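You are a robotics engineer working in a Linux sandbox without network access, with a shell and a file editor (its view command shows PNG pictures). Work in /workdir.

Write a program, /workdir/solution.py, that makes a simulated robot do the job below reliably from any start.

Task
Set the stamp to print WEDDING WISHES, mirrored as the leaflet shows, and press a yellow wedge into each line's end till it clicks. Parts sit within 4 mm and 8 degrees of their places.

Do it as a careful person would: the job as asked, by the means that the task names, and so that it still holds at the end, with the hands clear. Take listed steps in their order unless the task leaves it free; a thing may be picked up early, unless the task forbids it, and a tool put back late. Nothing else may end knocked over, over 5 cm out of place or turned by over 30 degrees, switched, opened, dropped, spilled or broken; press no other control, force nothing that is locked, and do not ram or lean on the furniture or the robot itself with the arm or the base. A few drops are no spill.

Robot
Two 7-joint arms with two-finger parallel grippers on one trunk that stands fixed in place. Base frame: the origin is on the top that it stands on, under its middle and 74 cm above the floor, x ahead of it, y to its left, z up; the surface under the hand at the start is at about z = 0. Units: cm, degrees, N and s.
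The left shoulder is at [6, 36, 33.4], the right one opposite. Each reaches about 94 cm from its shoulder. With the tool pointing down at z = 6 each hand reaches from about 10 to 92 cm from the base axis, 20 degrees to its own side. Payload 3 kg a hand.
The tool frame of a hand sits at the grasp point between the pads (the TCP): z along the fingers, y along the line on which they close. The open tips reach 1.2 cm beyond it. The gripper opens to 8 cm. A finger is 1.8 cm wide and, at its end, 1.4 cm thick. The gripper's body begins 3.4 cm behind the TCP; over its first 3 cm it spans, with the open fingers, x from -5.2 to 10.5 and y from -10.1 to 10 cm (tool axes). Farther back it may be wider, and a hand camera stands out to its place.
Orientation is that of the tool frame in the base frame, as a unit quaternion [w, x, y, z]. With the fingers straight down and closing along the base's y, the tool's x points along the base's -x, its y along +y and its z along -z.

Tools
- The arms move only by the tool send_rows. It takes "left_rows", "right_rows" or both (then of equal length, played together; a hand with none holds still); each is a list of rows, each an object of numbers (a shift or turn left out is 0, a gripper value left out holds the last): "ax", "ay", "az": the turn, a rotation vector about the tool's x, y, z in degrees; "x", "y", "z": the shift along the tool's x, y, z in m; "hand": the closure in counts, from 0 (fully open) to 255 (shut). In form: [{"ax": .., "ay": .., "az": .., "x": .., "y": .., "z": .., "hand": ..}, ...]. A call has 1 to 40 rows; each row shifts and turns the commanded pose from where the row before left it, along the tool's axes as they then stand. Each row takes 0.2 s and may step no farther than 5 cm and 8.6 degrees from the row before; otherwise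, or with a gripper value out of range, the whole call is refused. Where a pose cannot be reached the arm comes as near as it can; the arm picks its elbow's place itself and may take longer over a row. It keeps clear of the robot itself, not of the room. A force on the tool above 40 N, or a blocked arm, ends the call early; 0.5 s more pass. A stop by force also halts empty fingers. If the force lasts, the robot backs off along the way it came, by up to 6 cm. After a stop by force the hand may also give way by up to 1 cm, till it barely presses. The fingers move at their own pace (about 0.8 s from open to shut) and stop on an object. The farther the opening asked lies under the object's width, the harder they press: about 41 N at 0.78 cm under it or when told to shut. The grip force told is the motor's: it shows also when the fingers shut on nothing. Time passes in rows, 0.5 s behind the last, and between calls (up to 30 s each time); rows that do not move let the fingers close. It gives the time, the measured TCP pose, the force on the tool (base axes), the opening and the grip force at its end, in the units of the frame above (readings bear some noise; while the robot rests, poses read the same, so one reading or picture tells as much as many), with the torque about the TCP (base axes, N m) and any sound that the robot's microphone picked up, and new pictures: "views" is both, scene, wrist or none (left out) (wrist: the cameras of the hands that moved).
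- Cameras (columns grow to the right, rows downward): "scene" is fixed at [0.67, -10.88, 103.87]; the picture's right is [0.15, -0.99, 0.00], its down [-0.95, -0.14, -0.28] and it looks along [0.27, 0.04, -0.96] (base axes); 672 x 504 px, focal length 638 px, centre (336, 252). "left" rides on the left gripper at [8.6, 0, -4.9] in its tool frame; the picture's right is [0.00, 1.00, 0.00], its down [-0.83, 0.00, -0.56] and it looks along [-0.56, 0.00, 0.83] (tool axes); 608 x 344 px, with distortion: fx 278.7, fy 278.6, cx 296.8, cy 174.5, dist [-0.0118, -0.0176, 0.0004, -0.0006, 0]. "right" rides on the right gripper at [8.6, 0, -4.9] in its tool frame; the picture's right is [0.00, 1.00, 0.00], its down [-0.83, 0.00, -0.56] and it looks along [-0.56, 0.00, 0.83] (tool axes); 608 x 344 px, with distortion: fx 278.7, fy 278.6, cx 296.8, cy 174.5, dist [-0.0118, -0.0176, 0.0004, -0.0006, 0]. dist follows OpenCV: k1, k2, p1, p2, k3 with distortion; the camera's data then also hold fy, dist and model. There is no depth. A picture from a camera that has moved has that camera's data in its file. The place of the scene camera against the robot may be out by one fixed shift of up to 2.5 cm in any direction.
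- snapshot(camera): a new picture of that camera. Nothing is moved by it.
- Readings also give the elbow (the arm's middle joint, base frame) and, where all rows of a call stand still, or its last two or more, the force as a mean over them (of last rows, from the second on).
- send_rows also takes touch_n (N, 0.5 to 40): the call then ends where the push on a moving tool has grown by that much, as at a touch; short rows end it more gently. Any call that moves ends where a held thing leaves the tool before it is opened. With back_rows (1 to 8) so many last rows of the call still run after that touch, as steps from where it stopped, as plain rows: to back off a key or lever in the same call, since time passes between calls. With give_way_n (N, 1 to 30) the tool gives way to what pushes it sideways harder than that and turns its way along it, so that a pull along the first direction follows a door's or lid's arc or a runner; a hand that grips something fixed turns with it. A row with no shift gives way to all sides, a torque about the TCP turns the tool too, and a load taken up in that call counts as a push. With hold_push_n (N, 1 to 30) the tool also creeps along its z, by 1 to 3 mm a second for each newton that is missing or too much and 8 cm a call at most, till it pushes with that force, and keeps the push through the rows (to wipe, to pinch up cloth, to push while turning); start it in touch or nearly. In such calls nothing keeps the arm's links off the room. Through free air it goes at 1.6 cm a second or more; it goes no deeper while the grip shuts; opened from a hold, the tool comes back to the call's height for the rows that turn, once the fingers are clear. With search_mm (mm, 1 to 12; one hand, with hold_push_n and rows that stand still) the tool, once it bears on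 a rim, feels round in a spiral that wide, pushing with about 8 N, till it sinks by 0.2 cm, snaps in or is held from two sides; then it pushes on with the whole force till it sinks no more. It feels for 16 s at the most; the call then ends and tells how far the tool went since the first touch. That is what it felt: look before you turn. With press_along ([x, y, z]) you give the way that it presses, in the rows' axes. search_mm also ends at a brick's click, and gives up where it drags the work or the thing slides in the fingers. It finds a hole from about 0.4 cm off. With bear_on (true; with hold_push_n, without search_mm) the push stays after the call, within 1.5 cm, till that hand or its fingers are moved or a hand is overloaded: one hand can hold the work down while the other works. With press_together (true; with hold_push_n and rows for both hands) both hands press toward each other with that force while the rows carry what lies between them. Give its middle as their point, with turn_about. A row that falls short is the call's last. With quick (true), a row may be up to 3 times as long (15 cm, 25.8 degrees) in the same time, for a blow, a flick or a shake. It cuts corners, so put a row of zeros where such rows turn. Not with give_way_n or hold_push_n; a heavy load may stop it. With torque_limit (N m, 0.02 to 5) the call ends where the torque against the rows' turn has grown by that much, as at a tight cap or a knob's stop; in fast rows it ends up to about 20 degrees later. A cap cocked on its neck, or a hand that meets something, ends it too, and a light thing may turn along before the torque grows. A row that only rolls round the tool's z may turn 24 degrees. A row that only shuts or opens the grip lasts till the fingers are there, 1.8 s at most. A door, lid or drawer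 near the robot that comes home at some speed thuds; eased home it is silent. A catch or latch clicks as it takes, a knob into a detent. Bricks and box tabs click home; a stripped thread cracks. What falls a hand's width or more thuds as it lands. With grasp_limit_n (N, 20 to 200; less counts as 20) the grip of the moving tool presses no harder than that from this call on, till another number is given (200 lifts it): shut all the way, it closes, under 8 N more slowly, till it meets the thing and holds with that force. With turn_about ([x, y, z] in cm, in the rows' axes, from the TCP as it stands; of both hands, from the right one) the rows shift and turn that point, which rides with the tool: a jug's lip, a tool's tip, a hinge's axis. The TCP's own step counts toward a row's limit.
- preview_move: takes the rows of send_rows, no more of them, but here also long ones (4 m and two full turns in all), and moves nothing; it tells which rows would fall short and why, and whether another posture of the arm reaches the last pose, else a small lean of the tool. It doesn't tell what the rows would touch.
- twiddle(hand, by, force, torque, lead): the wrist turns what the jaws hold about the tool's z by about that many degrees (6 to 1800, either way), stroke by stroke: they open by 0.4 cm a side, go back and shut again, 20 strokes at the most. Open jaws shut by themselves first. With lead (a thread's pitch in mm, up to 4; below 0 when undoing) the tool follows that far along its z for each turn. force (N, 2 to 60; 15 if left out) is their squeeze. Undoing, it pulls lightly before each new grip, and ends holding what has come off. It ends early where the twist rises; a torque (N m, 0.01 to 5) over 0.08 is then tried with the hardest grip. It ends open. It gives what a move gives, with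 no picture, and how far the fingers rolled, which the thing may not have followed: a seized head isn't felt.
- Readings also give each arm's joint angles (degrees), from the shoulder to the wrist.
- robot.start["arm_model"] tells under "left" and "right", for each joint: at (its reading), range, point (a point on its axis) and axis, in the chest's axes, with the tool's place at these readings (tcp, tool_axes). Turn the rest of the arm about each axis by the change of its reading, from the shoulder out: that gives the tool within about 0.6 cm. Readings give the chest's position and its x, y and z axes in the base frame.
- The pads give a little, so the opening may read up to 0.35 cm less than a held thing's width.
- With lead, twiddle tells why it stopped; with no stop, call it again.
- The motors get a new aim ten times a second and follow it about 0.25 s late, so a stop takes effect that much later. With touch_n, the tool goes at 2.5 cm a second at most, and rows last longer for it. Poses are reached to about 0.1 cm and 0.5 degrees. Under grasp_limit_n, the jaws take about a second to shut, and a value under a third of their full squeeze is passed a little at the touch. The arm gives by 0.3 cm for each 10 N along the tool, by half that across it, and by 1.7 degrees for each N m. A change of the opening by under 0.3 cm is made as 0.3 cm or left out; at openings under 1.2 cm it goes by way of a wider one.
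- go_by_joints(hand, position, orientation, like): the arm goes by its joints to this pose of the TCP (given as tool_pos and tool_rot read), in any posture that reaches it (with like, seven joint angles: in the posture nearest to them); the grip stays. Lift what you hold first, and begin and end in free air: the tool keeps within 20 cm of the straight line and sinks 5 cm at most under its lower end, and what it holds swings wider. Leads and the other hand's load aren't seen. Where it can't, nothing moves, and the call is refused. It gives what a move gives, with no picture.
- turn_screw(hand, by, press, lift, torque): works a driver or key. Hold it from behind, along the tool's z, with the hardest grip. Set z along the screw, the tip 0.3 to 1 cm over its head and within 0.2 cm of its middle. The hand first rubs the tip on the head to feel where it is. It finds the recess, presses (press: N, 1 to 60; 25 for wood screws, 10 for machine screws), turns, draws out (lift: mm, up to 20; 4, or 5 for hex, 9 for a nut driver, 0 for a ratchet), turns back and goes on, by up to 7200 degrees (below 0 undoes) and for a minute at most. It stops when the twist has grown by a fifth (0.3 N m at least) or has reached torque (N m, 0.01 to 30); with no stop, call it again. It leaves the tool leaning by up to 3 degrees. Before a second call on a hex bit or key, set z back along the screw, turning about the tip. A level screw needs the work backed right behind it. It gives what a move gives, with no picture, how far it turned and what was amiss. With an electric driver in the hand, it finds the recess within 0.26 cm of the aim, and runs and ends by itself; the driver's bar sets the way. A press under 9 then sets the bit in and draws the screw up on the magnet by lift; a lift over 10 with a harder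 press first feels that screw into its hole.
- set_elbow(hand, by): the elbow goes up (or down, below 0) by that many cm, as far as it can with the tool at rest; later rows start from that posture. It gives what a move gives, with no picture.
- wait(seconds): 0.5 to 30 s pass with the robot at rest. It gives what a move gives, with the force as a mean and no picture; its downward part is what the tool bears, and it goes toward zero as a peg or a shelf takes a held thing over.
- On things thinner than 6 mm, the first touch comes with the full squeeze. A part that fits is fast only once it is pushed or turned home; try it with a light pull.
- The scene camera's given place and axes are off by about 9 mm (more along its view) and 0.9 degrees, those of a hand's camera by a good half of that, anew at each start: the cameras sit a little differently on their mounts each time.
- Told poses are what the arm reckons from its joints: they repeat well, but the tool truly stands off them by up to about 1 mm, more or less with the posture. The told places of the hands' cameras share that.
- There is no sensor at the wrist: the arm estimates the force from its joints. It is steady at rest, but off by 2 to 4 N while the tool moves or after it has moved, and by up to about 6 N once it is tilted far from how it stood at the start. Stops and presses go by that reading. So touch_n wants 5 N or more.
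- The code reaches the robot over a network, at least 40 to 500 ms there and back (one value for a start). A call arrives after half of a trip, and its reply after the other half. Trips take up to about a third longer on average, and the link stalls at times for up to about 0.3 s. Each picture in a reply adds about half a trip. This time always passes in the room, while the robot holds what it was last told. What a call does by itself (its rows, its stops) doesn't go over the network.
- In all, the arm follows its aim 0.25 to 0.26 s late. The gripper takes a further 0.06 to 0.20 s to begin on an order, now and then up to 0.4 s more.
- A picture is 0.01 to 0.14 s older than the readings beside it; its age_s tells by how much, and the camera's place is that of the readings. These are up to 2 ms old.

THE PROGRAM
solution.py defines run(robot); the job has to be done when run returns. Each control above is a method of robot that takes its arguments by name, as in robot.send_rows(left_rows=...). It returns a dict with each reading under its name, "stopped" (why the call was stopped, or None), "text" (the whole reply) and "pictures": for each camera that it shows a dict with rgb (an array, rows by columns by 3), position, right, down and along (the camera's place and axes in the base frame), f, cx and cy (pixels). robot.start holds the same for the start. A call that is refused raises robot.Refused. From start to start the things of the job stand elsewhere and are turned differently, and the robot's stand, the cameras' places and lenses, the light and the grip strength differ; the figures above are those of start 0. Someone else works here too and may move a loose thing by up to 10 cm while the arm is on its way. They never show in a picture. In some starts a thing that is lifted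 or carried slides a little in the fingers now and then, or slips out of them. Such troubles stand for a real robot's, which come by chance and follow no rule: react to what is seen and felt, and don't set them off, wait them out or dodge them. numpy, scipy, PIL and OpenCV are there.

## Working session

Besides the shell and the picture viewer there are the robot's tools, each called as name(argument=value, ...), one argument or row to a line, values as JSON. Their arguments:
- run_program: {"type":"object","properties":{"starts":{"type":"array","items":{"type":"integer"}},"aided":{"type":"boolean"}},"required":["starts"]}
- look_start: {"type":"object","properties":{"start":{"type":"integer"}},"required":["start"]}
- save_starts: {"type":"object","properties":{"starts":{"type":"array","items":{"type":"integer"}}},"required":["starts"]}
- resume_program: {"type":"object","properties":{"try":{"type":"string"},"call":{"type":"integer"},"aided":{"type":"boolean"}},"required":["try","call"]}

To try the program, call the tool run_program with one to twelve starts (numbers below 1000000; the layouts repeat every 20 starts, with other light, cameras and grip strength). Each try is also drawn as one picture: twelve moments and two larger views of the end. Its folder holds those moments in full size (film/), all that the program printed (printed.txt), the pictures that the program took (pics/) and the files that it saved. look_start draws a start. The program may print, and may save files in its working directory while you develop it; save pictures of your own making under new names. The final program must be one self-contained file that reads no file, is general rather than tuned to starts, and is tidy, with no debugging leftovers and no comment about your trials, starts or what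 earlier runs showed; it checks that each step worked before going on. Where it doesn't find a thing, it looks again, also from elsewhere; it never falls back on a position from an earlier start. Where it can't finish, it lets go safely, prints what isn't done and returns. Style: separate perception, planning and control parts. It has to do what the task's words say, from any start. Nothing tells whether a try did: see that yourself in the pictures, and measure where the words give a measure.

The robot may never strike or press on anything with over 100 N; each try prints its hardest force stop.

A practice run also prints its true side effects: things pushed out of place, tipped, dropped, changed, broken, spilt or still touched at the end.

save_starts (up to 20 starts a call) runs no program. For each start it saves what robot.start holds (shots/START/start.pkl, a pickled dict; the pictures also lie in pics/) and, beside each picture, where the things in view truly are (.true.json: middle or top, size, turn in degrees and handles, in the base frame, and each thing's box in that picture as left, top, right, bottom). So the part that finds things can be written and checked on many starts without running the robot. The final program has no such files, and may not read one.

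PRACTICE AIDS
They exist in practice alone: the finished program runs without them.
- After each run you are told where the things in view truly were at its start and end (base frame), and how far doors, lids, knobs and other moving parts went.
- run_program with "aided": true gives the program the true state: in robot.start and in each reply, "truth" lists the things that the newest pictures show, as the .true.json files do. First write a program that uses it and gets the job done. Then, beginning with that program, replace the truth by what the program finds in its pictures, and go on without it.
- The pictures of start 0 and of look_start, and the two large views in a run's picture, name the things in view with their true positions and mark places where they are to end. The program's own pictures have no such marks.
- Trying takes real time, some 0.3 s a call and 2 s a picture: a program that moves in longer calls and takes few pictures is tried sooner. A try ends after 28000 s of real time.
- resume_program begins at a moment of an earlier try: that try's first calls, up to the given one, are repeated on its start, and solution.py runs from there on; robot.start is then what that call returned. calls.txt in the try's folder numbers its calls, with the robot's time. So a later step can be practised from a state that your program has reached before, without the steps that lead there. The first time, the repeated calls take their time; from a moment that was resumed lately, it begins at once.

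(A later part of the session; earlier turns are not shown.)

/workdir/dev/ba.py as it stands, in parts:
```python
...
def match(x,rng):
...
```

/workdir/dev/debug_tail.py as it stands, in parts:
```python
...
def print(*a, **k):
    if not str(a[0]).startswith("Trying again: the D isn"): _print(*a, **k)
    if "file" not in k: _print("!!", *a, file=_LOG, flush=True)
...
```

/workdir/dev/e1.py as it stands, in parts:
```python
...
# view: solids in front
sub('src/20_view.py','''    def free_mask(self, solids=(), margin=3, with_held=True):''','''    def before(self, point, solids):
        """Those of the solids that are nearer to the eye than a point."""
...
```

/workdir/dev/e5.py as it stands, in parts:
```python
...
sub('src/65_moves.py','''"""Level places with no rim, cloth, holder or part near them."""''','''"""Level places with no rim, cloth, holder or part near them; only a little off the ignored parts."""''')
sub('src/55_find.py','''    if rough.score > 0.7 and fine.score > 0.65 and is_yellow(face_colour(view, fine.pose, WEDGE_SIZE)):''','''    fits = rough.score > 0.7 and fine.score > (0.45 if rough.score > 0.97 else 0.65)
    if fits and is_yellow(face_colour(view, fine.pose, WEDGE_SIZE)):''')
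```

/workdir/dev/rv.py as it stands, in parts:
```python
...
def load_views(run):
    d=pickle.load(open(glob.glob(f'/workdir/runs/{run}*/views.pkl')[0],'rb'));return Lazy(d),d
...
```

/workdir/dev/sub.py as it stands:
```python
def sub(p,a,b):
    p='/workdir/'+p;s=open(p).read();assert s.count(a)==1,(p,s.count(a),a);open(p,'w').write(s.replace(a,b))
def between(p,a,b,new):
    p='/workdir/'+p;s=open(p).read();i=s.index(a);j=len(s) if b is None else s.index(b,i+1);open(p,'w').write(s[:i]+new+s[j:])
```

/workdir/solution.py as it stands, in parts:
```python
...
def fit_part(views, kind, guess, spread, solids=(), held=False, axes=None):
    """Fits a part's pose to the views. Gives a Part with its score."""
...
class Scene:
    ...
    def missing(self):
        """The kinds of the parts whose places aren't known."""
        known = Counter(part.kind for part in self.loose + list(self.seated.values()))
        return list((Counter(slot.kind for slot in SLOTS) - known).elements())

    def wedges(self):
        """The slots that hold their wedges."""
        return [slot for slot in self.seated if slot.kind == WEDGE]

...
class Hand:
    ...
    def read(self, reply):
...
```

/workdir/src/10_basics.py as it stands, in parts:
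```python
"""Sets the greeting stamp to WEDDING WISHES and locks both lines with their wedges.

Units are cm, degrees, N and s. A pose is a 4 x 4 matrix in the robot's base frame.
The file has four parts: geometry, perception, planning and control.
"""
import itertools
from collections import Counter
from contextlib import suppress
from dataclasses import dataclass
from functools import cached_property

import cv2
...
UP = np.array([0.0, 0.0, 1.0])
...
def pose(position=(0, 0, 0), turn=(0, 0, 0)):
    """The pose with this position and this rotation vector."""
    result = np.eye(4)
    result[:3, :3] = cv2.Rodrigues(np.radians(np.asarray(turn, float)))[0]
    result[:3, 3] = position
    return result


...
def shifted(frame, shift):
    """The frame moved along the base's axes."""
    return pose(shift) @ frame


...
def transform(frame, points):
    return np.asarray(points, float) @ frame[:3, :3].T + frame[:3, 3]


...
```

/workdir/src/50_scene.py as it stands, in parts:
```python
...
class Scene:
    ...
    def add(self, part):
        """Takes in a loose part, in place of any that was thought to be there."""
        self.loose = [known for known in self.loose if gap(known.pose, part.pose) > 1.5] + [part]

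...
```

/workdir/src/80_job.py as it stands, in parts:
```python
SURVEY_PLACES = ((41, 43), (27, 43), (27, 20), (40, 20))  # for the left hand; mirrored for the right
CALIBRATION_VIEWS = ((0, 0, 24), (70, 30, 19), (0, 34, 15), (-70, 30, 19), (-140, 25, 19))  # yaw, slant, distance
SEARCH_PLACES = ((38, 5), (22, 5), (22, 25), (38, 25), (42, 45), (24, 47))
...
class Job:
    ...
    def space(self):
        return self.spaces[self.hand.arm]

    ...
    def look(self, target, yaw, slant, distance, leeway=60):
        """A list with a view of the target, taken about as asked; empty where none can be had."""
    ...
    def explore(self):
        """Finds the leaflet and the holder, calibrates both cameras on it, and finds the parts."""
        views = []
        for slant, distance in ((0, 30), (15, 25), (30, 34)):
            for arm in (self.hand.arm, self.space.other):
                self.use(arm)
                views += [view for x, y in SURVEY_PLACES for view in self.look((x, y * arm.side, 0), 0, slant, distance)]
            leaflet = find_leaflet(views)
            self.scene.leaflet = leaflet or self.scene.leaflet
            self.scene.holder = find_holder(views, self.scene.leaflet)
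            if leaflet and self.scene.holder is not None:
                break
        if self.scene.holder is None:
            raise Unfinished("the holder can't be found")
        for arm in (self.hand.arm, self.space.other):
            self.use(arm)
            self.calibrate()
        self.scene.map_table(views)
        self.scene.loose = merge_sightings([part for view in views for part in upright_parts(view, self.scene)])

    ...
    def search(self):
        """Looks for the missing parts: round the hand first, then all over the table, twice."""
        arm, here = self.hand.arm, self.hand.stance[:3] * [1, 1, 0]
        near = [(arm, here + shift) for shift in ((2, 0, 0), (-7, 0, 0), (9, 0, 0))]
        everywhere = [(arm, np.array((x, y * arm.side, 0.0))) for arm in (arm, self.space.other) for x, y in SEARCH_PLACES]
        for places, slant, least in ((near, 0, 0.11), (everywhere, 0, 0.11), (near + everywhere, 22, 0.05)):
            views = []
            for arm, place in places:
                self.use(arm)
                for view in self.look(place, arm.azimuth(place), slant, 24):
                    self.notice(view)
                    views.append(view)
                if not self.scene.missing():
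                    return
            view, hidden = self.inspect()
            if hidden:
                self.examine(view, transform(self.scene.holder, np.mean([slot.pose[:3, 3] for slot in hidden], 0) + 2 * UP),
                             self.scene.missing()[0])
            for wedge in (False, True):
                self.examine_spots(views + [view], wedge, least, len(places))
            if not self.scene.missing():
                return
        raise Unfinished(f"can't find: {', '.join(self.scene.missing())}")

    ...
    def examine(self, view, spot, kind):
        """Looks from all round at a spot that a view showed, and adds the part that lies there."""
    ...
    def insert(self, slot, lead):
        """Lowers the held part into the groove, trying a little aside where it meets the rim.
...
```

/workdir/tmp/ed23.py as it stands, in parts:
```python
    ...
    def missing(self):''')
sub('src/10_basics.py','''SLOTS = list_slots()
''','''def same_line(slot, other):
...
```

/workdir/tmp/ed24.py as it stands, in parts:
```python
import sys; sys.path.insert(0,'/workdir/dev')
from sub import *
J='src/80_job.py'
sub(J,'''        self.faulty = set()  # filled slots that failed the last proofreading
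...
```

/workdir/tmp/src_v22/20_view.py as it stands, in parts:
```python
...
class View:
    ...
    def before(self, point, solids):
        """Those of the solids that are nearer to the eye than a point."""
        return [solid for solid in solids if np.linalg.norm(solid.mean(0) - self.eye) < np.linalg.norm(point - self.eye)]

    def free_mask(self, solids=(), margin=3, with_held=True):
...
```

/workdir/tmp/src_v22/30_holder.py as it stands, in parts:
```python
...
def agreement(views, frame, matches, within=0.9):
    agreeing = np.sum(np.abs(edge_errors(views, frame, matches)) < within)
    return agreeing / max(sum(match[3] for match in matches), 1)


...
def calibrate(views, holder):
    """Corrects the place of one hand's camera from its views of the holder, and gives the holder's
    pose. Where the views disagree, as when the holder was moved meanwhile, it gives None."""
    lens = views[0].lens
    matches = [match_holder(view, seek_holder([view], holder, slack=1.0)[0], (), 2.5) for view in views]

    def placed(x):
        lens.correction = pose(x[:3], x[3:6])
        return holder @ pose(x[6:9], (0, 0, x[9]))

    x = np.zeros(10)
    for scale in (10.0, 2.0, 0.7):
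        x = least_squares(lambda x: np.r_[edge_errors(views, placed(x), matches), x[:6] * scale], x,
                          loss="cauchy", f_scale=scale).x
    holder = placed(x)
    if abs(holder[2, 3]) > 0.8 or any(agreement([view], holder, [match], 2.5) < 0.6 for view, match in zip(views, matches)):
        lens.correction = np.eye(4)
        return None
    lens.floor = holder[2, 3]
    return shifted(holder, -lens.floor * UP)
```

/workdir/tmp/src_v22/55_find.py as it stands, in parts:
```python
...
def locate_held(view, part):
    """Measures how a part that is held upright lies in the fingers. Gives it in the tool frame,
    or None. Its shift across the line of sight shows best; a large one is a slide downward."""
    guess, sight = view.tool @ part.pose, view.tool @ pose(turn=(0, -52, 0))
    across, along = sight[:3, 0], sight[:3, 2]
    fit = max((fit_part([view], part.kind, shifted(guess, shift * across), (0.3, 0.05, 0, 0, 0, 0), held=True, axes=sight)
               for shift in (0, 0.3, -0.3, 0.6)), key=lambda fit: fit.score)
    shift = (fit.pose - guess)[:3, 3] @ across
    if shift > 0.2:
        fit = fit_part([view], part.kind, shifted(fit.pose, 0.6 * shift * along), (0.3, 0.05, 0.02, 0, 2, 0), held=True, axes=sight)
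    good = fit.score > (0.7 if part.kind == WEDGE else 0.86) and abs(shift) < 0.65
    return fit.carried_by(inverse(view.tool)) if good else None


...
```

```bash
cd /workdir; python3 - <<'EOF'
import sys; sys.path.insert(0,'/workdir/dev')
from sub import *
sub('src/20_view.py','''        return [solid for solid in solids if np.linalg.norm(solid.mean(0) - self.eye) < np.linalg.norm(point - self.eye)]
''','''        distance = np.linalg.norm(point - self.eye)
        return [solid for solid in solids if np.linalg.norm(solid.mean(0) - self.eye) < distance]
''')
sub('src/30_holder.py','''    if abs(holder[2, 3]) > 0.8 or any(agreement([view], holder, [match], 2.5) < 0.6 for view, match in zip(views, matches)):
''','''    worst = min(agreement([view], holder, [match], 2.5) for view, match in zip(views, matches))
    if abs(holder[2, 3]) > 0.8 or worst < 0.6:
''')
between('src/55_find.py','''    fit = max((fit_part([view], part.kind, shifted(guess''','''    good = fit.score''','''
    def fit_from(start, spread):
        return fit_part([view], part.kind, start, spread, held=True, axes=sight)

    fits = [fit_from(shifted(guess, shift * across), (0.3, 0.05, 0, 0, 0, 0)) for shift in (0, 0.3, -0.3, 0.6)]
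    fit = max(fits, key=lambda fit: fit.score)
    shift = (fit.pose - guess)[:3, 3] @ across
    if shift > 0.2:
        fit = fit_from(shifted(fit.pose, 0.6 * shift * along), (0.3, 0.05, 0.02, 0, 2, 0))
''')
J='src/80_job.py'
sub(J,'''                views += [view for x, y in SURVEY_PLACES for view in self.look((x, y * arm.side, 0), 0, slant, distance)]
''','''                for x, y in SURVEY_PLACES:
                    views += self.look((x, y * arm.side, 0), 0, slant, distance)
''')
sub(J,'''        everywhere = [(arm, np.array((x, y * arm.side, 0.0))) for arm in (arm, self.space.other) for x, y in SEARCH_PLACES]
''','''        everywhere = [(arm, np.array((x, y * arm.side, 0.0)))
                      for arm in (arm, self.space.other) for x, y in SEARCH_PLACES]
''')
sub(J,'''                self.examine(view, transform(self.scene.holder, np.mean([slot.pose[:3, 3] for slot in hidden], 0) + 2 * UP),
                             self.scene.missing()[0])
''','''                middle = transform(self.scene.holder, np.mean([slot.pose[:3, 3] for slot in hidden], 0))
                self.examine(view, middle + 2 * UP, self.scene.missing()[0])
''')
sub(J,'''SURVEY_PLACES = ((41''','''# ---- The order of the work, and what is done when a step fails ----

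SURVEY_PLACES = ((41''')
between('src/10_basics.py','"""Sets the greeting','import itertools','''"""Sets the greeting stamp to WEDDING WISHES and locks both lines with their wedges.

The hand cameras survey the table and are calibrated on the holder. One arm works at a time. Each
block is measured from close by, carried to its groove (with a regrip on the table where needed),
measured again in the fingers, slid home and checked. The lines are proofread, and then each wedge
is set in and pressed till it clicks. A part that is moved or lost is looked for anew.

Units are cm, degrees, N and s. A pose is a 4 x 4 matrix in the robot's base frame.
The file has four parts: geometry, perception, planning and control.
"""
''')
EOF
cat > dev/build.sh <<'EOF'
#!/bin/bash
cd /workdir && python3 - "$1" <<'PY'
import glob,sys,ast
s="\n\n\n".join(open(f).read().strip("\n") for f in sorted(glob.glob("src/[0-9]*.py")))+"\n"
if sys.argv[1]!="final": s+=open("dev/debug_tail.py").read()
ast.parse(s); open("solution.py","w").write(s); print(s.count("\n"),"lines")
PY
EOF
bash dev/build.sh final; awk 'length>120{print FILENAME": "FNR": "length}' solution.py; python3 - <<'EOF'
import ast,re,collections
s=open('/workdir/solution.py').read();t=ast.parse(s)
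names=collections.Counter(re.findall(r'[A-Za-z_][A-Za-z_0-9]*',s))
for n in ast.walk(t):
    if isinstance(n,(ast.FunctionDef,ast.ClassDef)) and names[n.name]<2: print('unused def',n.name)
    if isinstance(n,ast.FunctionDef):
        used={x.id for x in ast.walk(n) if isinstance(x,ast.Name) and isinstance(x.ctx,ast.Load)}
        for a in n.args.args:
            if a.arg not in used and a.arg!='self': print('unused arg',n.name,a.arg)
        for x in ast.walk(n):
            if isinstance(x,ast.Name) and isinstance(x.ctx,ast.Store) and x.id not in used and x.id!='_': print('unused var',n.name,x.id)
        if n.end_lineno-n.lineno>38: print('long',n.name,n.end_lineno-n.lineno)
for n in t.body:
    if isinstance(n,ast.Assign):
        for x in ast.walk(n.targets[0]):
            if isinstance(x,ast.Name) and names[x.id]<2: print('unused const',x.id)
    if isinstance(n,(ast.Import,ast.ImportFrom)):
        for a in n.names:
            if names[a.asname or a.name]<2: print('unused import',a.name)
# default params never passed
L=s.split('\n')
for i,l in enumerate(L):
    if re.match(r'(def|class|@)',l) and not (L[i-1].startswith('@') or (L[i-1]=='' and L[i-2]=='' and L[i-3]!='') or (L[i-1]=='' and L[i-2].startswith('#'))): print('blank',i+1,l)
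    if l.rstrip()!=l: print('trail',i+1)
print(re.findall(r'.*\n\n\n\n.*',s))
print([l for l in L if re.search(r'truth|open\(|pickle|start \d|debug',l)])
EOF
grep -n -e "^# =" -A1 solution.py | grep -v "==="|grep "#"; grep -n "^ *# ----" solution.py
```

```text
2159 lines
unused def __call__
unused def __getitem__
[]
[]
23-# Geometry: poses and the shapes of the things
196-# Perception
1106-# Planning
1108-# A stance is a tool pose whose closing line is level, as (x, y, z, yaw, pitch). At pitch 0 the
1538-# Control
331:# ---- Fitting poses ----
378:# ---- The holder, by its edges ----
535:# ---- Letter blocks and wedges, by drawing them and comparing the drawing with the picture ----
690:# ---- Parts that don't show their type, by their edges ----
726:# ---- What the hands have to keep clear of ----
872:# ---- Finding the parts ----
985:# ---- Parts that have toppled, or lie where they fell ----
1329:# ---- Which part to take next, how, and where to put it ----
1689:# ---- The order of the work, and what is done when a step fails ----
1718:    # ---- Getting about ----
1757:    # ---- Learning the scene ----
1907:    # ---- Moving one part ----
2042:    # ---- Locking the lines ----
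2078:    # ---- The whole job ----
```

run_program(
  starts=[500,501,502,503,504,505,506,507,508,509],
)

```text
start 500: the program ran to its end; ended at 1026 s after 737 calls; force stops 0; side effects: none; picture: runs/024_start500/film.png
truly, at the start (base frame, cm): type holder middle [35.3, -11.7, 1.4], turned -175.0 degrees; letter w block middle [29.2, -44.0, 1.5], turned -84.0 degrees; letter e block middle [31.4, 31.6, 1.1], turned 175.0 degrees; letter d block middle [36.4, -50.7, 1.5], turned -88.0 degrees; letter d block middle [34.8, 15.3, 1.5], turned 56.0 degrees; letter i block middle [25.9, 23.4, 1.5], turned 47.0 degrees; letter n block middle [35.9, -36.7, 1.5], turned -84.0 degrees; letter g block middle [43.0, 13.5, 1.5], turned -97.0 degrees; letter w block middle [47.6, -46.3, 1.5], turned 24.0 degrees; letter i block middle [25.1, 11.5, 1.5], turned -99.0 degrees; letter s block middle [29.4, -51.0, 1.5], turned -79.0 degrees; letter h block middle [36.1, -43.7, 1.5], turned -91.0 degrees; letter e block middle [23.9, 28.9, 1.1], turned 70.0 degrees; letter s block middle [33.8, 22.7, 1.5], turned 135.0 degrees; locking wedge middle [43.0, 6.5, 1.3], turned -90.0 degrees; locking wedge middle [28.9, -37.0, 1.3], turned -88.0 degrees
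truly, at the end (base frame, cm): type holder middle [34.7, -11.7, 1.4], turned -174.0 degrees; letter w block middle [29.3, -10.2, 2.9], turned -174.0 degrees; letter e block middle [36.5, -9.4, 2.9], turned -174.0 degrees; letter d block middle [34.3, -13.8, 2.9], turned -174.0 degrees; letter d block middle [32.5, -14.0, 2.9], turned -174.0 degrees; letter i block middle [36.1, -13.6, 2.9], turned 6.0 degrees; letter n block middle [37.9, -13.5, 2.9], turned -175.0 degrees; letter g block middle [39.7, -13.3, 2.9], turned -174.0 degrees; letter w block middle [28.9, -14.3, 2.9], turned -175.0 degrees; letter i block middle [31.1, -9.9, 2.9], turned -175.0 degrees; letter s block middle [38.4, -9.3, 2.9], turned -175.0 degrees; letter h block middle [34.7, -9.6, 2.9], turned -175.0 degrees; letter e block middle [30.7, -14.2, 2.9], turned -174.0 degrees; letter s block middle [32.9, -9.8, 2.9], turned -175.0 degrees; locking wedge middle [40.0, -9.1, 2.7], turned -175.0 degrees; locking wedge middle [41.3, -13.1, 2.7], turned -175.0 degrees
The stamp is set and locked.

start 501: the program ran to its end; ended at 1046 s after 604 calls; force stops 0; side effects: none; picture: runs/024_start501/film.png
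truly, at the start (base frame, cm): type holder middle [37.7, -7.0, 1.4], turned 109.0 degrees; letter w block middle [29.0, -34.5, 1.5], turned -86.0 degrees; letter e block middle [38.6, 32.6, 1.5], turned 166.0 degrees; letter d block middle [36.0, -41.5, 1.5], turned -90.0 degrees; letter d block middle [38.2, 24.1, 1.5], turned 88.0 degrees; letter i block middle [32.5, 16.0, 1.5], turned 87.0 degrees; letter n block middle [36.0, -27.5, 1.5], turned -86.0 degrees; letter g block middle [43.2, 21.7, 1.5], turned -95.0 degrees; letter w block middle [43.8, -50.8, 1.1], turned -44.0 degrees; letter i block middle [32.9, 24.5, 1.5], turned 18.0 degrees; letter s block middle [29.0, -41.5, 1.5], turned -81.0 degrees; letter h block middle [36.0, -34.5, 1.5], turned -93.0 degrees; letter e block middle [28.7, 32.0, 1.5], turned -134.0 degrees; letter s block middle [29.0, 21.5, 1.5], turned -91.0 degrees; locking wedge middle [43.4, 14.7, 1.3], turned -88.0 degrees; locking wedge middle [29.0, -27.5, 1.3], turned -90.0 degrees
truly, at the end (base frame, cm): type holder middle [37.6, -6.4, 1.4], turned 109.0 degrees; letter w block middle [37.9, -0.8, 2.9], turned 109.0 degrees; letter e block middle [34.2, -3.0, 2.9], turned 109.0 degrees; letter d block middle [35.5, -6.4, 2.9], turned 109.0 degrees; letter d block middle [34.8, -4.7, 2.9], turned 109.0 degrees; letter i block middle [36.0, -8.1, 2.9], turned 109.0 degrees; letter n block middle [36.6, -9.8, 2.9], turned -72.0 degrees; letter g block middle [37.1, -11.6, 2.9], turned 109.0 degrees; letter w block middle [33.7, -1.2, 2.9], turned 109.0 degrees; letter i block middle [38.5, -2.5, 2.9], turned 109.0 degrees; letter s block middle [40.8, -9.4, 2.9], turned -71.0 degrees; letter h block middle [39.6,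 -5.9, 2.9], turned -71.0 degrees; letter e block middle [40.2, -7.6, 2.9], turned 109.0 degrees; letter s block middle [39.1, -4.2, 2.9], turned -71.0 degrees; locking wedge middle [41.3, -10.9, 2.7], turned -71.0 degrees; locking wedge middle [37.7, -13.1, 2.7], turned -71.0 degrees
The stamp is set and locked.

start 502: the program ran to its end; ended at 1061 s after 691 calls; force stops 0; side effects: none; picture: runs/024_start502/film.png
truly, at the start (base frame, cm): type holder middle [29.4, 2.8, 1.4], turned -94.0 degrees; letter w block middle [28.4, -24.2, 1.5], turned -95.0 degrees; letter e block middle [23.6, 42.9, 1.5], turned 86.0 degrees; letter d block middle [34.3, -32.2, 1.5], turned -99.0 degrees; letter d block middle [24.8, 52.8, 1.1], turned 31.0 degrees; letter i block middle [35.5, 31.6, 1.5], turned 83.0 degrees; letter n block middle [36.4, -18.4, 1.5], turned -95.0 degrees; letter g block middle [41.4, 33.3, 1.5], turned -97.0 degrees; letter w block middle [45.5, -27.1, 1.5], turned -35.0 degrees; letter i block middle [23.1, 28.2, 1.5], turned -75.0 degrees; letter s block middle [27.4, -31.1, 1.5], turned -90.0 degrees; letter h block middle [35.3, -25.3, 1.5], turned -102.0 degrees; letter e block middle [28.5, 29.0, 1.5], turned -70.0 degrees; letter s block middle [36.5, 49.5, 1.1], turned -153.0 degrees; locking wedge middle [41.4, 26.3, 1.3], turned -90.0 degrees; locking wedge middle [29.5, -17.3, 1.3], turned -99.0 degrees
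truly, at the end (base frame, cm): type holder middle [29.5, 2.5, 1.4], turned -95.0 degrees; letter w block middle [31.0, -3.8, 2.9], turned -95.0 degrees; letter e block middle [27.6, 4.7, 2.9], turned -94.0 degrees; letter d block middle [31.3, -0.2, 2.9], turned -94.0 degrees; letter d block middle [31.5, 1.6, 2.9], turned -94.0 degrees; letter i block middle [31.6, 3.4, 2.9], turned 86.0 degrees; letter n block middle [31.8, 5.2, 2.9], turned -94.0 degrees; letter g block middle [31.9, 7.0, 2.9], turned -95.0 degrees; letter w block middle [27.0, -2.5, 2.9], turned -94.0 degrees; letter i block middle [27.1, -0.7, 2.9], turned -94.0 degrees; letter s block middle [27.7, 6.5, 2.9], turned -94.0 degrees; letter h block middle [27.5, 2.9, 2.9], turned -94.0 degrees; letter e block middle [31.1, -2.0, 2.9], turned -94.0 degrees; letter s block middle [27.3, 1.1, 2.9], turned 85.0 degrees; locking wedge middle [32.0, 8.7, 2.7], turned -94.0 degrees; locking wedge middle [27.9, 8.1, 2.7], turned -93.0 degrees
The stamp is set and locked.

start 503: the program ran to its end; ended at 898 s after 689 calls; force stops 0; side effects: none; picture: runs/024_start503/film.png
truly, at the start (base frame, cm): type holder middle [34.2, 6.2, 1.4], turned 95.0 degrees; letter w block middle [27.7, -24.5, 1.5], turned -84.0 degrees; letter e block middle [24.5, 33.2, 1.5], turned -165.0 degrees; letter d block middle [35.0, -31.3, 1.5], turned -88.0 degrees; letter d block middle [30.8, 27.2, 1.5], turned 62.0 degrees; letter i block middle [36.6, 35.5, 1.5], turned -1.0 degrees; letter n block middle [34.5, -17.3, 1.5], turned -84.0 degrees; letter g block middle [43.0, 33.5, 1.5], turned -97.0 degrees; letter w block middle [40.9, -29.4, 1.5], turned 49.0 degrees; letter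 i block middle [34.0, 41.9, 1.5], turned -45.0 degrees; letter s block middle [28.0, -31.5, 1.5], turned -79.0 degrees; letter h block middle [34.7, -24.3, 1.5], turned -91.0 degrees; letter e block middle [21.8, 27.0, 1.1], turned 18.0 degrees; letter s block middle [28.3, 52.6, 1.1], turned 160.0 degrees; locking wedge middle [43.0, 26.5, 1.3], turned -90.0 degrees; locking wedge middle [27.5, -17.5, 1.3], turned -88.0 degrees
truly, at the end (base frame, cm): type holder middle [34.2, 6.6, 1.4], turned 94.0 degrees; letter w block middle [31.8, 12.6, 2.9], turned 94.0 degrees; letter e block middle [36.4, 4.8, 2.9], turned 94.0 degrees; letter d block middle [32.1, 7.2, 2.9], turned 94.0 degrees; letter d block middle [32.0, 9.0, 2.9], turned 94.0 degrees; letter i block middle [36.0, 10.2, 2.9], turned 94.0 degrees; letter n block middle [32.4, 3.6, 2.9], turned -86.0 degrees; letter g block middle [32.5, 1.8, 2.9], turned 94.0 degrees; letter w block middle [35.9, 12.0, 2.9], turned 94.0 degrees; letter i block middle [32.3, 5.4, 2.9], turned -86.0 degrees; letter s block middle [36.2, 8.4, 2.9], turned -86.0 degrees; letter h block middle [36.2, 6.6, 2.9], turned -86.0 degrees; letter e block middle [31.8, 10.8, 2.9], turned 94.0 degrees; letter s block middle [36.5, 3.0, 2.9], turned 94.0 degrees; locking wedge middle [36.7, 1.3, 2.7], turned -85.0 degrees; locking wedge middle [32.6, 0.1, 2.7], turned -86.0 degrees
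Trying again: the W isn't where it was
Trying again: the I slipped out of the left hand
The stamp is set and locked.

start 504: the program ran to its end; ended at 980 s after 709 calls; force stops 0; side effects: none; picture: runs/024_start504/film.png
truly, at the start (base frame, cm): type holder middle [29.1, -7.0, 1.4], turned 34.0 degrees; letter w block middle [29.0, -39.5, 1.5], turned -86.0 degrees; letter e block middle [32.0, 11.1, 1.5], turned -112.0 degrees; letter d block middle [36.0, -46.5, 1.5], turned -90.0 degrees; letter d block middle [37.9, 21.8, 1.5], turned 152.0 degrees; letter i block middle [28.6, 28.5, 1.5], turned -173.0 degrees; letter n block middle [36.0, -32.5, 1.5], turned -86.0 degrees; letter g block middle [43.0, 18.5, 1.5], turned -97.0 degrees; letter w block middle [51.3, -41.2, 1.1], turned -170.0 degrees; letter i block middle [29.2, 36.8, 1.1], turned 55.0 degrees; letter s block middle [29.0, -46.5, 1.5], turned -81.0 degrees; letter h block middle [36.0, -39.5, 1.5], turned -93.0 degrees; letter e block middle [27.1, 14.8, 1.5], turned 169.0 degrees; letter s block middle [36.7, 33.6, 1.1], turned 36.0 degrees; locking wedge middle [43.0, 11.5, 1.3], turned -90.0 degrees; locking wedge middle [29.0, -32.5, 1.3], turned -90.0 degrees
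truly, at the end (base frame, cm): type holder middle [29.6, -6.7, 1.4], turned 34.0 degrees; letter w block middle [35.1, -5.5, 2.9], turned 34.0 degrees; letter e block middle [32.0, -2.6, 2.9], turned 34.0 degrees; letter d block middle [29.0, -4.6, 2.9], turned 34.0 degrees; letter d block middle [30.5, -3.6, 2.9], turned 34.0 degrees; letter i block middle [33.6, -6.5, 2.9], turned -146.0 degrees; letter n block middle [26.0, -6.7, 2.9], turned -146.0 degrees; letter g block middle [24.5, -7.7, 2.9], turned 34.0 degrees; letter w block middle [33.5, -1.6, 2.9], turned 34.0 degrees; letter i block middle [27.5, -5.6, 2.9], turned -146.0 degrees; letter s block middle [27.6, -10.5, 2.9], turned -146.0 degrees; letter h block middle [30.6, -8.6, 2.9], turned -146.0 degrees; letter e block middle [29.1, -9.6, 2.9], turned 34.0 degrees; letter s block middle [32.1, -7.5, 2.9], turned -146.0 degrees; locking wedge middle [26.2, -11.5, 2.7], turned -146.0 degrees; locking wedge middle [23.2, -8.6, 2.7], turned -145.0 degrees
The stamp is set and locked.

start 505: the program ran to its end; ended at 988 s after 595 calls; force stops 0; side effects: none; picture: runs/024_start505/film.png
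truly, at the start (base frame, cm): type holder middle [38.5, 1.7, 1.4], turned 37.0 degrees; letter w block middle [29.0, -24.5, 1.5], turned -86.0 degrees; letter e block middle [28.4, 49.3, 1.1], turned -104.0 degrees; letter d block middle [36.0, -31.5, 1.5], turned -90.0 degrees; letter d block middle [27.3, 34.8, 1.5], turned 15.0 degrees; letter i block middle [24.7, 38.7, 1.5], turned 175.0 degrees; letter n block middle [36.0, -17.5, 1.5], turned -86.0 degrees; letter g block middle [43.0, 33.5, 1.5], turned -97.0 degrees; letter w block middle [40.9, -41.6, 1.1], turned 33.0 degrees; letter i block middle [28.2, 44.5, 1.5], turned -143.0 degrees; letter s block middle [29.0, -31.5, 1.5], turned -81.0 degrees; letter h block middle [36.0, -24.5, 1.5], turned -93.0 degrees; letter e block middle [31.0, 29.9, 1.5], turned -40.0 degrees; letter s block middle [27.1, 27.0, 1.5], turned 1.0 degrees; locking wedge middle [43.0, 26.5, 1.3], turned -90.0 degrees; locking wedge middle [29.0, -17.5, 1.3], turned -90.0 degrees
truly, at the end (base frame, cm): type holder middle [38.9, 2.1, 1.4], turned 37.0 degrees; letter w block middle [42.5, 7.3, 2.9], turned 37.0 degrees; letter e block middle [38.5, -0.7, 2.9], turned 37.0 degrees; letter d block middle [39.6, 5.2, 2.9], turned 37.0 degrees; letter d block middle [38.1, 4.1, 2.9], turned 37.0 degrees; letter i block middle [36.7, 3.0, 2.9], turned -143.0 degrees; letter n block middle [35.3, 1.9, 2.9], turned -143.0 degrees; letter g block middle [33.8, 0.8, 2.9], turned 36.0 degrees; letter w block middle [44.2, 3.6, 2.9], turned 37.0 degrees; letter i block middle [42.8, 2.5, 2.9], turned -143.0 degrees; letter s block middle [41.4, 1.4, 2.9], turned -143.0 degrees; letter h block middle [39.9, 0.4, 2.9], turned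 -143.0 degrees; letter e block middle [41.0, 6.3, 2.9], turned 37.0 degrees; letter s block middle [37.0, -1.9, 2.9], turned 37.0 degrees; locking wedge middle [35.7, -2.9, 2.7], turned -143.0 degrees; locking wedge middle [32.5, -0.2, 2.7], turned -143.0 degrees
The stamp is set and locked.

start 506: the program ran to its end; ended at 1204 s after 736 calls; force stops 0; side effects: none; picture: runs/024_start506/film.png
truly, at the start (base frame, cm): type holder middle [37.7, 6.5, 1.4], turned 72.0 degrees; letter w block middle [28.1, -19.8, 1.5], turned -80.0 degrees; letter e block middle [32.9, 46.0, 1.5], turned 70.0 degrees; letter d block middle [35.8, -26.0, 1.5], turned -84.0 degrees; letter d block middle [30.6, 31.8, 1.5], turned 70.0 degrees; letter i block middle [37.2, 56.1, 1.1], turned 157.0 degrees; letter n block middle [34.3, -12.1, 1.5], turned -80.0 degrees; letter g block middle [43.9, 37.5, 1.5], turned -94.0 degrees; letter w block middle [39.7, -22.9, 1.5], turned 170.0 degrees; letter i block middle [26.2, 47.6, 1.5], turned 171.0 degrees; letter s block middle [28.8, -26.7, 1.5], turned -75.0 degrees; letter h block middle [35.1, -19.1, 1.5], turned -87.0 degrees; letter e block middle [31.4, 36.7, 1.5], turned -15.0 degrees; letter s block middle [29.2, 43.0, 1.5], turned -98.0 degrees; locking wedge middle [44.3, 30.5, 1.3], turned -87.0 degrees; locking wedge middle [27.4, -12.8, 1.3], turned -84.0 degrees
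truly, at the end (base frame, cm): type holder middle [38.0, 6.9, 1.4], turned 72.0 degrees; letter w block middle [41.6, 11.3, 2.9], turned 72.0 degrees; letter e block middle [39.3, 4.4, 2.9], turned 73.0 degrees; letter d block middle [36.3, 8.2, 2.9], turned 73.0 degrees; letter d block middle [36.9, 9.9, 2.9], turned 73.0 degrees; letter i block middle [41.0, 9.6, 2.9], turned 72.0 degrees; letter n block middle [35.1, 4.8, 2.9], turned -108.0 degrees; letter g block middle [34.6, 3.0, 2.9], turned 73.0 degrees; letter w block middle [37.9, 13.4, 2.9], turned 73.0 degrees; letter i block middle [35.7, 6.5, 2.9], turned 72.0 degrees; letter s block middle [40.4, 7.8, 2.9], turned -108.0 degrees; letter h block middle [39.9, 6.1, 2.9], turned -107.0 degrees; letter e block middle [37.4, 11.6, 2.9], turned 72.0 degrees; letter s block middle [38.8, 2.7, 2.9], turned -107.0 degrees; locking wedge middle [38.3, 1.1, 2.7], turned -107.0 degrees; locking wedge middle [34.1, 1.4, 2.7], turned -108.0 degrees
Trying again: the D slipped out of the left hand
Trying again: the D isn't where it was
The stamp is set and locked.

start 507: the program ran to its end; ended at 1071 s after 761 calls; force stops 0; side effects: none; picture: runs/024_start507/film.png
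truly, at the start (base frame, cm): type holder middle [37.7, -0.9, 1.4], turned 33.0 degrees; letter w block middle [28.5, -31.1, 1.5], turned -88.0 degrees; letter e block middle [37.7, 23.5, 1.5], turned -115.0 degrees; letter d block middle [35.3, -38.3, 1.5], turned -92.0 degrees; letter d block middle [38.2, 46.1, 1.1], turned 169.0 degrees; letter i block middle [19.6, 38.8, 0.9], turned 7.0 degrees; letter n block middle [35.7, -24.3, 1.5], turned -88.0 degrees; letter g block middle [43.0, 28.5, 1.5], turned -97.0 degrees; letter w block middle [51.2, -32.1, 1.1], turned 142.0 degrees; letter i block middle [36.0, 33.9, 1.5], turned -167.0 degrees; letter s block middle [28.3, -38.1, 1.5], turned -83.0 degrees; letter h block middle [35.5, -31.3, 1.5], turned -95.0 degrees; letter e block middle [26.4, 39.3, 1.5], turned 111.0 degrees; letter s block middle [33.7, 23.9, 1.5], turned 103.0 degrees; locking wedge middle [43.0, 21.5, 1.3], turned -90.0 degrees; locking wedge middle [28.7, -24.1, 1.3], turned -92.0 degrees
truly, at the end (base frame, cm): type holder middle [39.1, -0.1, 1.4], turned 32.0 degrees; letter w block middle [43.1, 4.8, 2.9], turned 32.0 degrees; letter e block middle [38.5, -2.9, 2.9], turned 32.0 degrees; letter d block middle [38.5, 1.9, 2.9], turned 32.0 degrees; letter d block middle [40.0, 2.9, 2.9], turned 32.0 degrees; letter i block middle [43.1, -0.1, 2.9], turned -148.0 degrees; letter n block middle [35.4, 0.1, 2.9], turned -148.0 degrees; letter g block middle [33.9, -0.9, 2.9], turned 32.0 degrees; letter w block middle [44.6, 0.9, 2.9], turned 32.0 degrees; letter i block middle [36.9, 1.0, 2.9], turned -148.0 degrees; letter s block middle [37.0, -3.8, 2.9], turned -148.0 degrees; letter h block middle [40.0, -1.9, 2.9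], turned -148.0 degrees; letter e block middle [41.5, 3.9, 2.9], turned 32.0 degrees; letter s block middle [41.6, -1.0, 2.9], turned 32.0 degrees; locking wedge middle [35.5, -4.8, 2.7], turned -148.0 degrees; locking wedge middle [32.6, -1.8, 2.7], turned -148.0 degrees
The stamp is set and locked.

start 508: the program ran to its end; ended at 1184 s after 734 calls; force stops 0; side effects: none; picture: runs/024_start508/film.png
truly, at the start (base frame, cm): type holder middle [35.3, -12.2, 1.4], turned -36.0 degrees; letter w block middle [28.5, -39.4, 1.5], turned -78.0 degrees; letter e block middle [28.5, 35.3, 1.1], turned -10.0 degrees; letter d block middle [36.4, -45.4, 1.5], turned -82.0 degrees; letter d block middle [33.1, 26.3, 1.5], turned 50.0 degrees; letter i block middle [23.4, 35.5, 1.1], turned -113.0 degrees; letter n block middle [34.5, -31.5, 1.5], turned -78.0 degrees; letter g block middle [41.7, 14.7, 1.5], turned -106.0 degrees; letter w block middle [40.4, -43.4, 1.5], turned 19.0 degrees; letter i block middle [29.5, 13.1, 1.5], turned -64.0 degrees; letter s block middle [29.5, -46.3, 1.5], turned -73.0 degrees; letter h block middle [35.5, -38.5, 1.5], turned -85.0 degrees; letter e block middle [24.9, 12.7, 1.5], turned -22.0 degrees; letter s block middle [27.1, 27.8, 1.5], turned 137.0 degrees; locking wedge middle [40.6, 7.8, 1.3], turned -99.0 degrees; locking wedge middle [27.6, -32.5, 1.3], turned -82.0 degrees
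truly, at the end (base frame, cm): type holder middle [35.4, -12.4, 1.4], turned -36.0 degrees; letter w block middle [41.6, -14.3, 2.9], turned -36.0 degrees; letter e block middle [32.6, -12.9, 2.9], turned -36.0 degrees; letter d block middle [37.2, -11.2, 2.9], turned -36.0 degrees; letter d block middle [38.7, -12.2, 2.9], turned -36.0 degrees; letter i block middle [35.8, -10.1, 2.9], turned -36.0 degrees; letter n block middle [34.3, -9.1, 2.9], turned -36.0 degrees; letter g block middle [32.8, -8.0, 2.9], turned -36.0 degrees; letter w block middle [38.4, -17.2, 2.9], turned -36.0 degrees; letter i block middle [37.0, -16.1, 2.9], turned -36.0 degrees; letter s block middle [31.0, -11.8, 2.9], turned -36.0 degrees; letter h block middle [34.1, -14.0, 2.9], turned -36.0 degrees; letter e block middle [40.1, -13.3, 2.9], turned -36.0 degrees; letter s block middle [35.6, -15.0, 2.9], turned 144.0 degrees; locking wedge middle [31.5, -7.0, 2.7], turned -36.0 degrees; locking wedge middle [29.8, -10.9, 2.7], turned -36.0 degrees
The stamp is set and locked.

start 509: the program ran to its end; ended at 1104 s after 789 calls; force stops 0; side effects: none; picture: runs/024_start509/film.png
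truly, at the start (base frame, cm): type holder middle [27.3, -9.2, 1.4], turned -168.0 degrees; letter e block middle [36.7, 21.1, 1.5], turned 103.0 degrees; letter d block middle [34.2, -51.9, 1.5], turned -91.0 degrees; letter d block middle [24.9, 21.7, 1.5], turned -104.0 degrees; letter i block middle [28.1, 8.1, 1.5], turned 159.0 degrees; letter n block middle [34.5, -37.9, 1.5], turned -87.0 degrees; letter g block middle [43.0, 13.5, 1.5], turned -97.0 degrees; letter w block middle [42.2, -51.2, 1.5], turned 38.0 degrees; letter i block middle [23.3, 31.3, 1.1], turned -129.0 degrees; letter h block middle [34.3, -44.9, 1.5], turned -94.0 degrees; letter e block middle [19.7, 6.7, 1.1], turned -174.0 degrees; letter s block middle [35.9, 15.6, 1.5], turned 132.0 degrees; locking wedge middle [43.0, 6.5, 1.3], turned -90.0 degrees; locking wedge middle [27.5, -37.7, 1.3], turned -91.0 degrees; stamp leaflet middle [62.5, -12.0, 13.3], turned -91.0 degrees; blue letter tray middle [36.0, 13.5, 0.6], turned -90.0 degrees
truly, at the end (base frame, cm): type holder middle [26.9, -9.3, 1.4], turned -168.0 degrees; letter w block middle [21.4, -8.3, 2.9], turned -168.0 degrees; letter e block middle [28.5, -6.9, 2.9], turned -169.0 degrees; letter d block middle [26.7, -11.5, 2.9], turned -168.0 degrees; letter d block middle [24.9, -11.8, 2.9], turned -168.0 degrees; letter i block middle [23.2, -8.0, 2.9], turned 11.0 degrees; letter n block middle [30.2, -10.7, 2.9], turned -169.0 degrees; letter g block middle [32.0, -10.3, 2.9], turned -169.0 degrees; letter w block middle [21.4, -12.5, 2.9], turned -168.0 degrees; letter i block middle [28.4, -11.1, 2.9], turned -168.0 degrees; letter s block middle [24.9, -7.6, 2.9], turned -169.0 degrees; letter h block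 middle [26.7, -7.2, 2.9], turned -169.0 degrees; letter e block middle [23.1, -12.2, 2.9], turned -168.0 degrees; letter s block middle [30.3, -6.5, 2.9], turned 11.0 degrees; locking wedge middle [33.6, -10.0, 2.7], turned -169.0 degrees; locking wedge middle [31.9, -6.2, 2.7], turned -170.0 degrees
Trying again: the D isn't where it was
The stamp is set and locked.
```

```bash
cd /workdir; ls runs/024_start506/film; cat > dev/chk.py <<'EOF'
import re,sys,numpy as np
LINES=(("WEDDING",2.055,14.05),("WISHES",-2.055,12.23))
for line in sys.stdin:
    m=re.findall(r'(type holder|letter \w block|locking wedge) middle \[([^\]]*)\], turned (-?[\d.]+)',line)
    if not m: continue
    P=[(n,np.array(eval(p)),float(a)) for n,p,a in m];_,h,ya=P[0];c,s=np.cos(np.radians(ya)),np.sin(np.radians(ya));R=np.array([[c,s],[-s,c]])
    worst=[0,0,0];used=set()
    for w,y,L in LINES:
        for k,ch in enumerate(w+'#'):
            x=L/2-(k+.5)*1.8 if ch!='#' else -len(w)*.9;nm='locking wedge' if ch=='#' else f'letter {ch.lower()} block'
            d,i=min((np.linalg.norm(R@(p-h)[:2]-[x,y]),i) for i,(n,p,a) in enumerate(P) if n==nm);used.add(i)
            per=180 if ch in 'HINS#' else 360;da=abs((P[i][2]-ya+per/2)%per-per/2)
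            worst=np.maximum(worst,[d,da,abs(P[i][1][2]-(2.7 if ch=='#' else 2.9))])
    print(line[:4],len(used),worst.round(2))
EOF
python3 dev/chk.py <<'EOF'
500 type holder middle [34.7, -11.7, 1.4], turned -174.0 degrees; letter w block middle [29.3, -10.2, 2.9], turned -174.0 degrees; letter e block middle [36.5, -9.4, 2.9], turned -174.0 degrees; letter d block middle [34.3, -13.8, 2.9], turned -174.0 degrees; letter d block middle [32.5, -14.0, 2.9], turned -174.0 degrees; letter i block middle [36.1, -13.6, 2.9], turned 6.0 degrees; letter n block middle [37.9, -13.5, 2.9], turned -175.0 degrees; letter g block middle [39.7, -13.3, 2.9], turned -174.0 degrees; letter w block middle [28.9, -14.3, 2.9], turned -175.0 degrees; letter i block middle [31.1, -9.9, 2.9], turned -175.0 degrees; letter s block middle [38.4, -9.3, 2.9], turned -175.0 degrees; letter h block middle [34.7, -9.6, 2.9], turned -175.0 degrees; letter e block middle [30.7, -14.2, 2.9], turned -174.0 degrees; letter s block middle [32.9, -9.8, 2.9], turned -175.0 degrees; locking wedge middle [40.0, -9.1, 2.7], turned -175.0 degrees; locking wedge middle [41.3, -13.1, 2.7], turned -175.0 degrees
503 type holder middle [34.2, 6.6, 1.4], turned 94.0 degrees; letter w block middle [31.8, 12.6, 2.9], turned 94.0 degrees; letter e block middle [36.4, 4.8, 2.9], turned 94.0 degrees; letter d block middle [32.1, 7.2, 2.9], turned 94.0 degrees; letter d block middle [32.0, 9.0, 2.9], turned 94.0 degrees; letter i block middle [36.0, 10.2, 2.9], turned 94.0 degrees; letter n block middle [32.4, 3.6, 2.9], turned -86.0 degrees; letter g block middle [32.5, 1.8, 2.9], turned 94.0 degrees; letter w block middle [35.9, 12.0, 2.9], turned 94.0 degrees; letter i block middle [32.3, 5.4, 2.9], turned -86.0 degrees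; letter s block middle [36.2, 8.4, 2.9], turned -86.0 degrees; letter h block middle [36.2, 6.6, 2.9], turned -86.0 degrees; letter e block middle [31.8, 10.8, 2.9], turned 94.0 degrees; letter s block middle [36.5, 3.0, 2.9], turned 94.0 degrees; locking wedge middle [36.7, 1.3, 2.7], turned -85.0 degrees; locking wedge middle [32.6, 0.1, 2.7], turned -86.0 degrees
506 type holder middle [38.0, 6.9, 1.4], turned 72.0 degrees; letter w block middle [41.6, 11.3, 2.9], turned 72.0 degrees; letter e block middle [39.3, 4.4, 2.9], turned 73.0 degrees; letter d block middle [36.3, 8.2, 2.9], turned 73.0 degrees; letter d block middle [36.9, 9.9, 2.9], turned 73.0 degrees; letter i block middle [41.0, 9.6, 2.9], turned 72.0 degrees; letter n block middle [35.1, 4.8, 2.9], turned -108.0 degrees; letter g block middle [34.6, 3.0, 2.9], turned 73.0 degrees; letter w block middle [37.9, 13.4, 2.9], turned 73.0 degrees; letter i block middle [35.7, 6.5, 2.9], turned 72.0 degrees; letter s block middle [40.4, 7.8, 2.9], turned -108.0 degrees; letter h block middle [39.9, 6.1, 2.9], turned -107.0 degrees; letter e block middle [37.4, 11.6, 2.9], turned 72.0 degrees; letter s block middle [38.8, 2.7, 2.9], turned -107.0 degrees; locking wedge middle [38.3, 1.1, 2.7], turned -107.0 degrees; locking wedge middle [34.1, 1.4, 2.7], turned -108.0 degrees
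EOF
```

```text
00_0s.png
01_33s.png
02_80s.png
03_120s.png
04_194s.png
05_270s.png
06_423s.png
07_583s.png
08_719s.png
09_840s.png
10_1035s.png
11_1204s.png
500  15 [0.16 1.   0.  ]
503  15 [0.09 1.   0.  ]
506  15 [0.14 1.   0.  ]
```

View /workdir/runs/024_start506/film.png

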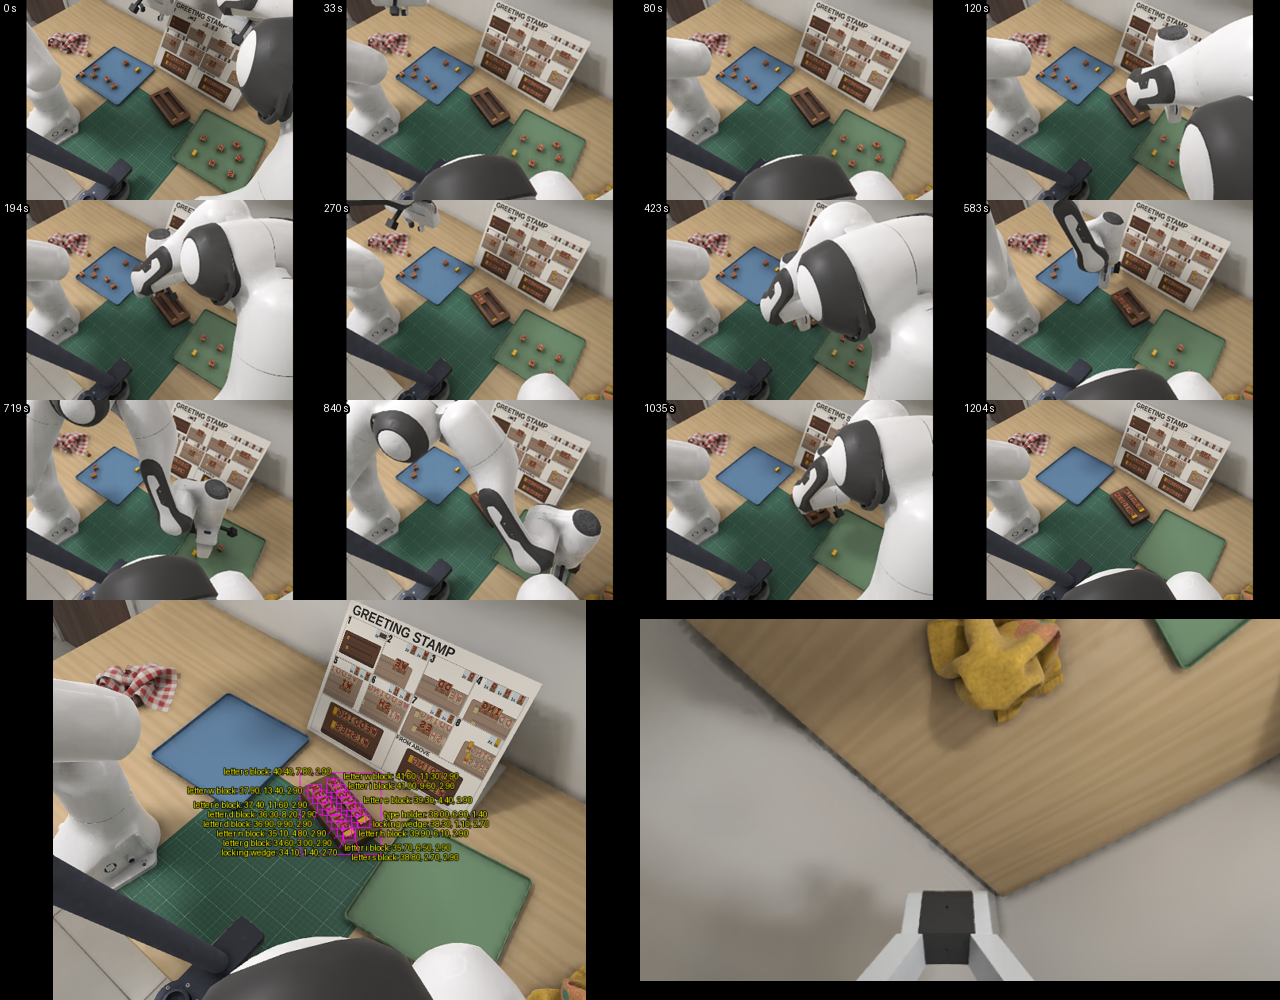

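```bash
cd /workdir; ls runs/024_start506/pics | tail -8; python3 - <<'EOF'
import sys;sys.path.insert(0,'dev')
import cv2,glob,numpy as np
fs=sorted(glob.glob('runs/024_start506/pics/*.png'))
a=[cv2.imread(f) for f in fs[-3:]]
sys.argv=['x'];
import os;os.chdir('dev')
from rv import *
V,d=load_views('023_start109')
b=V[81].raw[60:300,130:400][...,::-1]
up=lambda im,s:cv2.resize(im,None,fx=s,fy=s,interpolation=cv2.INTER_CUBIC)
W=np.zeros((1100,1500,3),np.uint8)
x=up(a[-1][40:300,150:480],2.2);W[:x.shape[0],:x.shape[1]]=x
x=up(a[-2][60:344,120:480],2);W[:x.shape[0],750:750+x.shape[1]]=x
x=up(np.ascontiguousarray(b),2.1);W[585:585+x.shape[0],:x.shape[1]]=x
cv2.imwrite('/workdir/tmp/g.png',W)
EOF
```

```text
765_right.json
765_right.png
771_right.json
771_right.png
778_right.json
778_right.png
791_right.json
791_right.png
```

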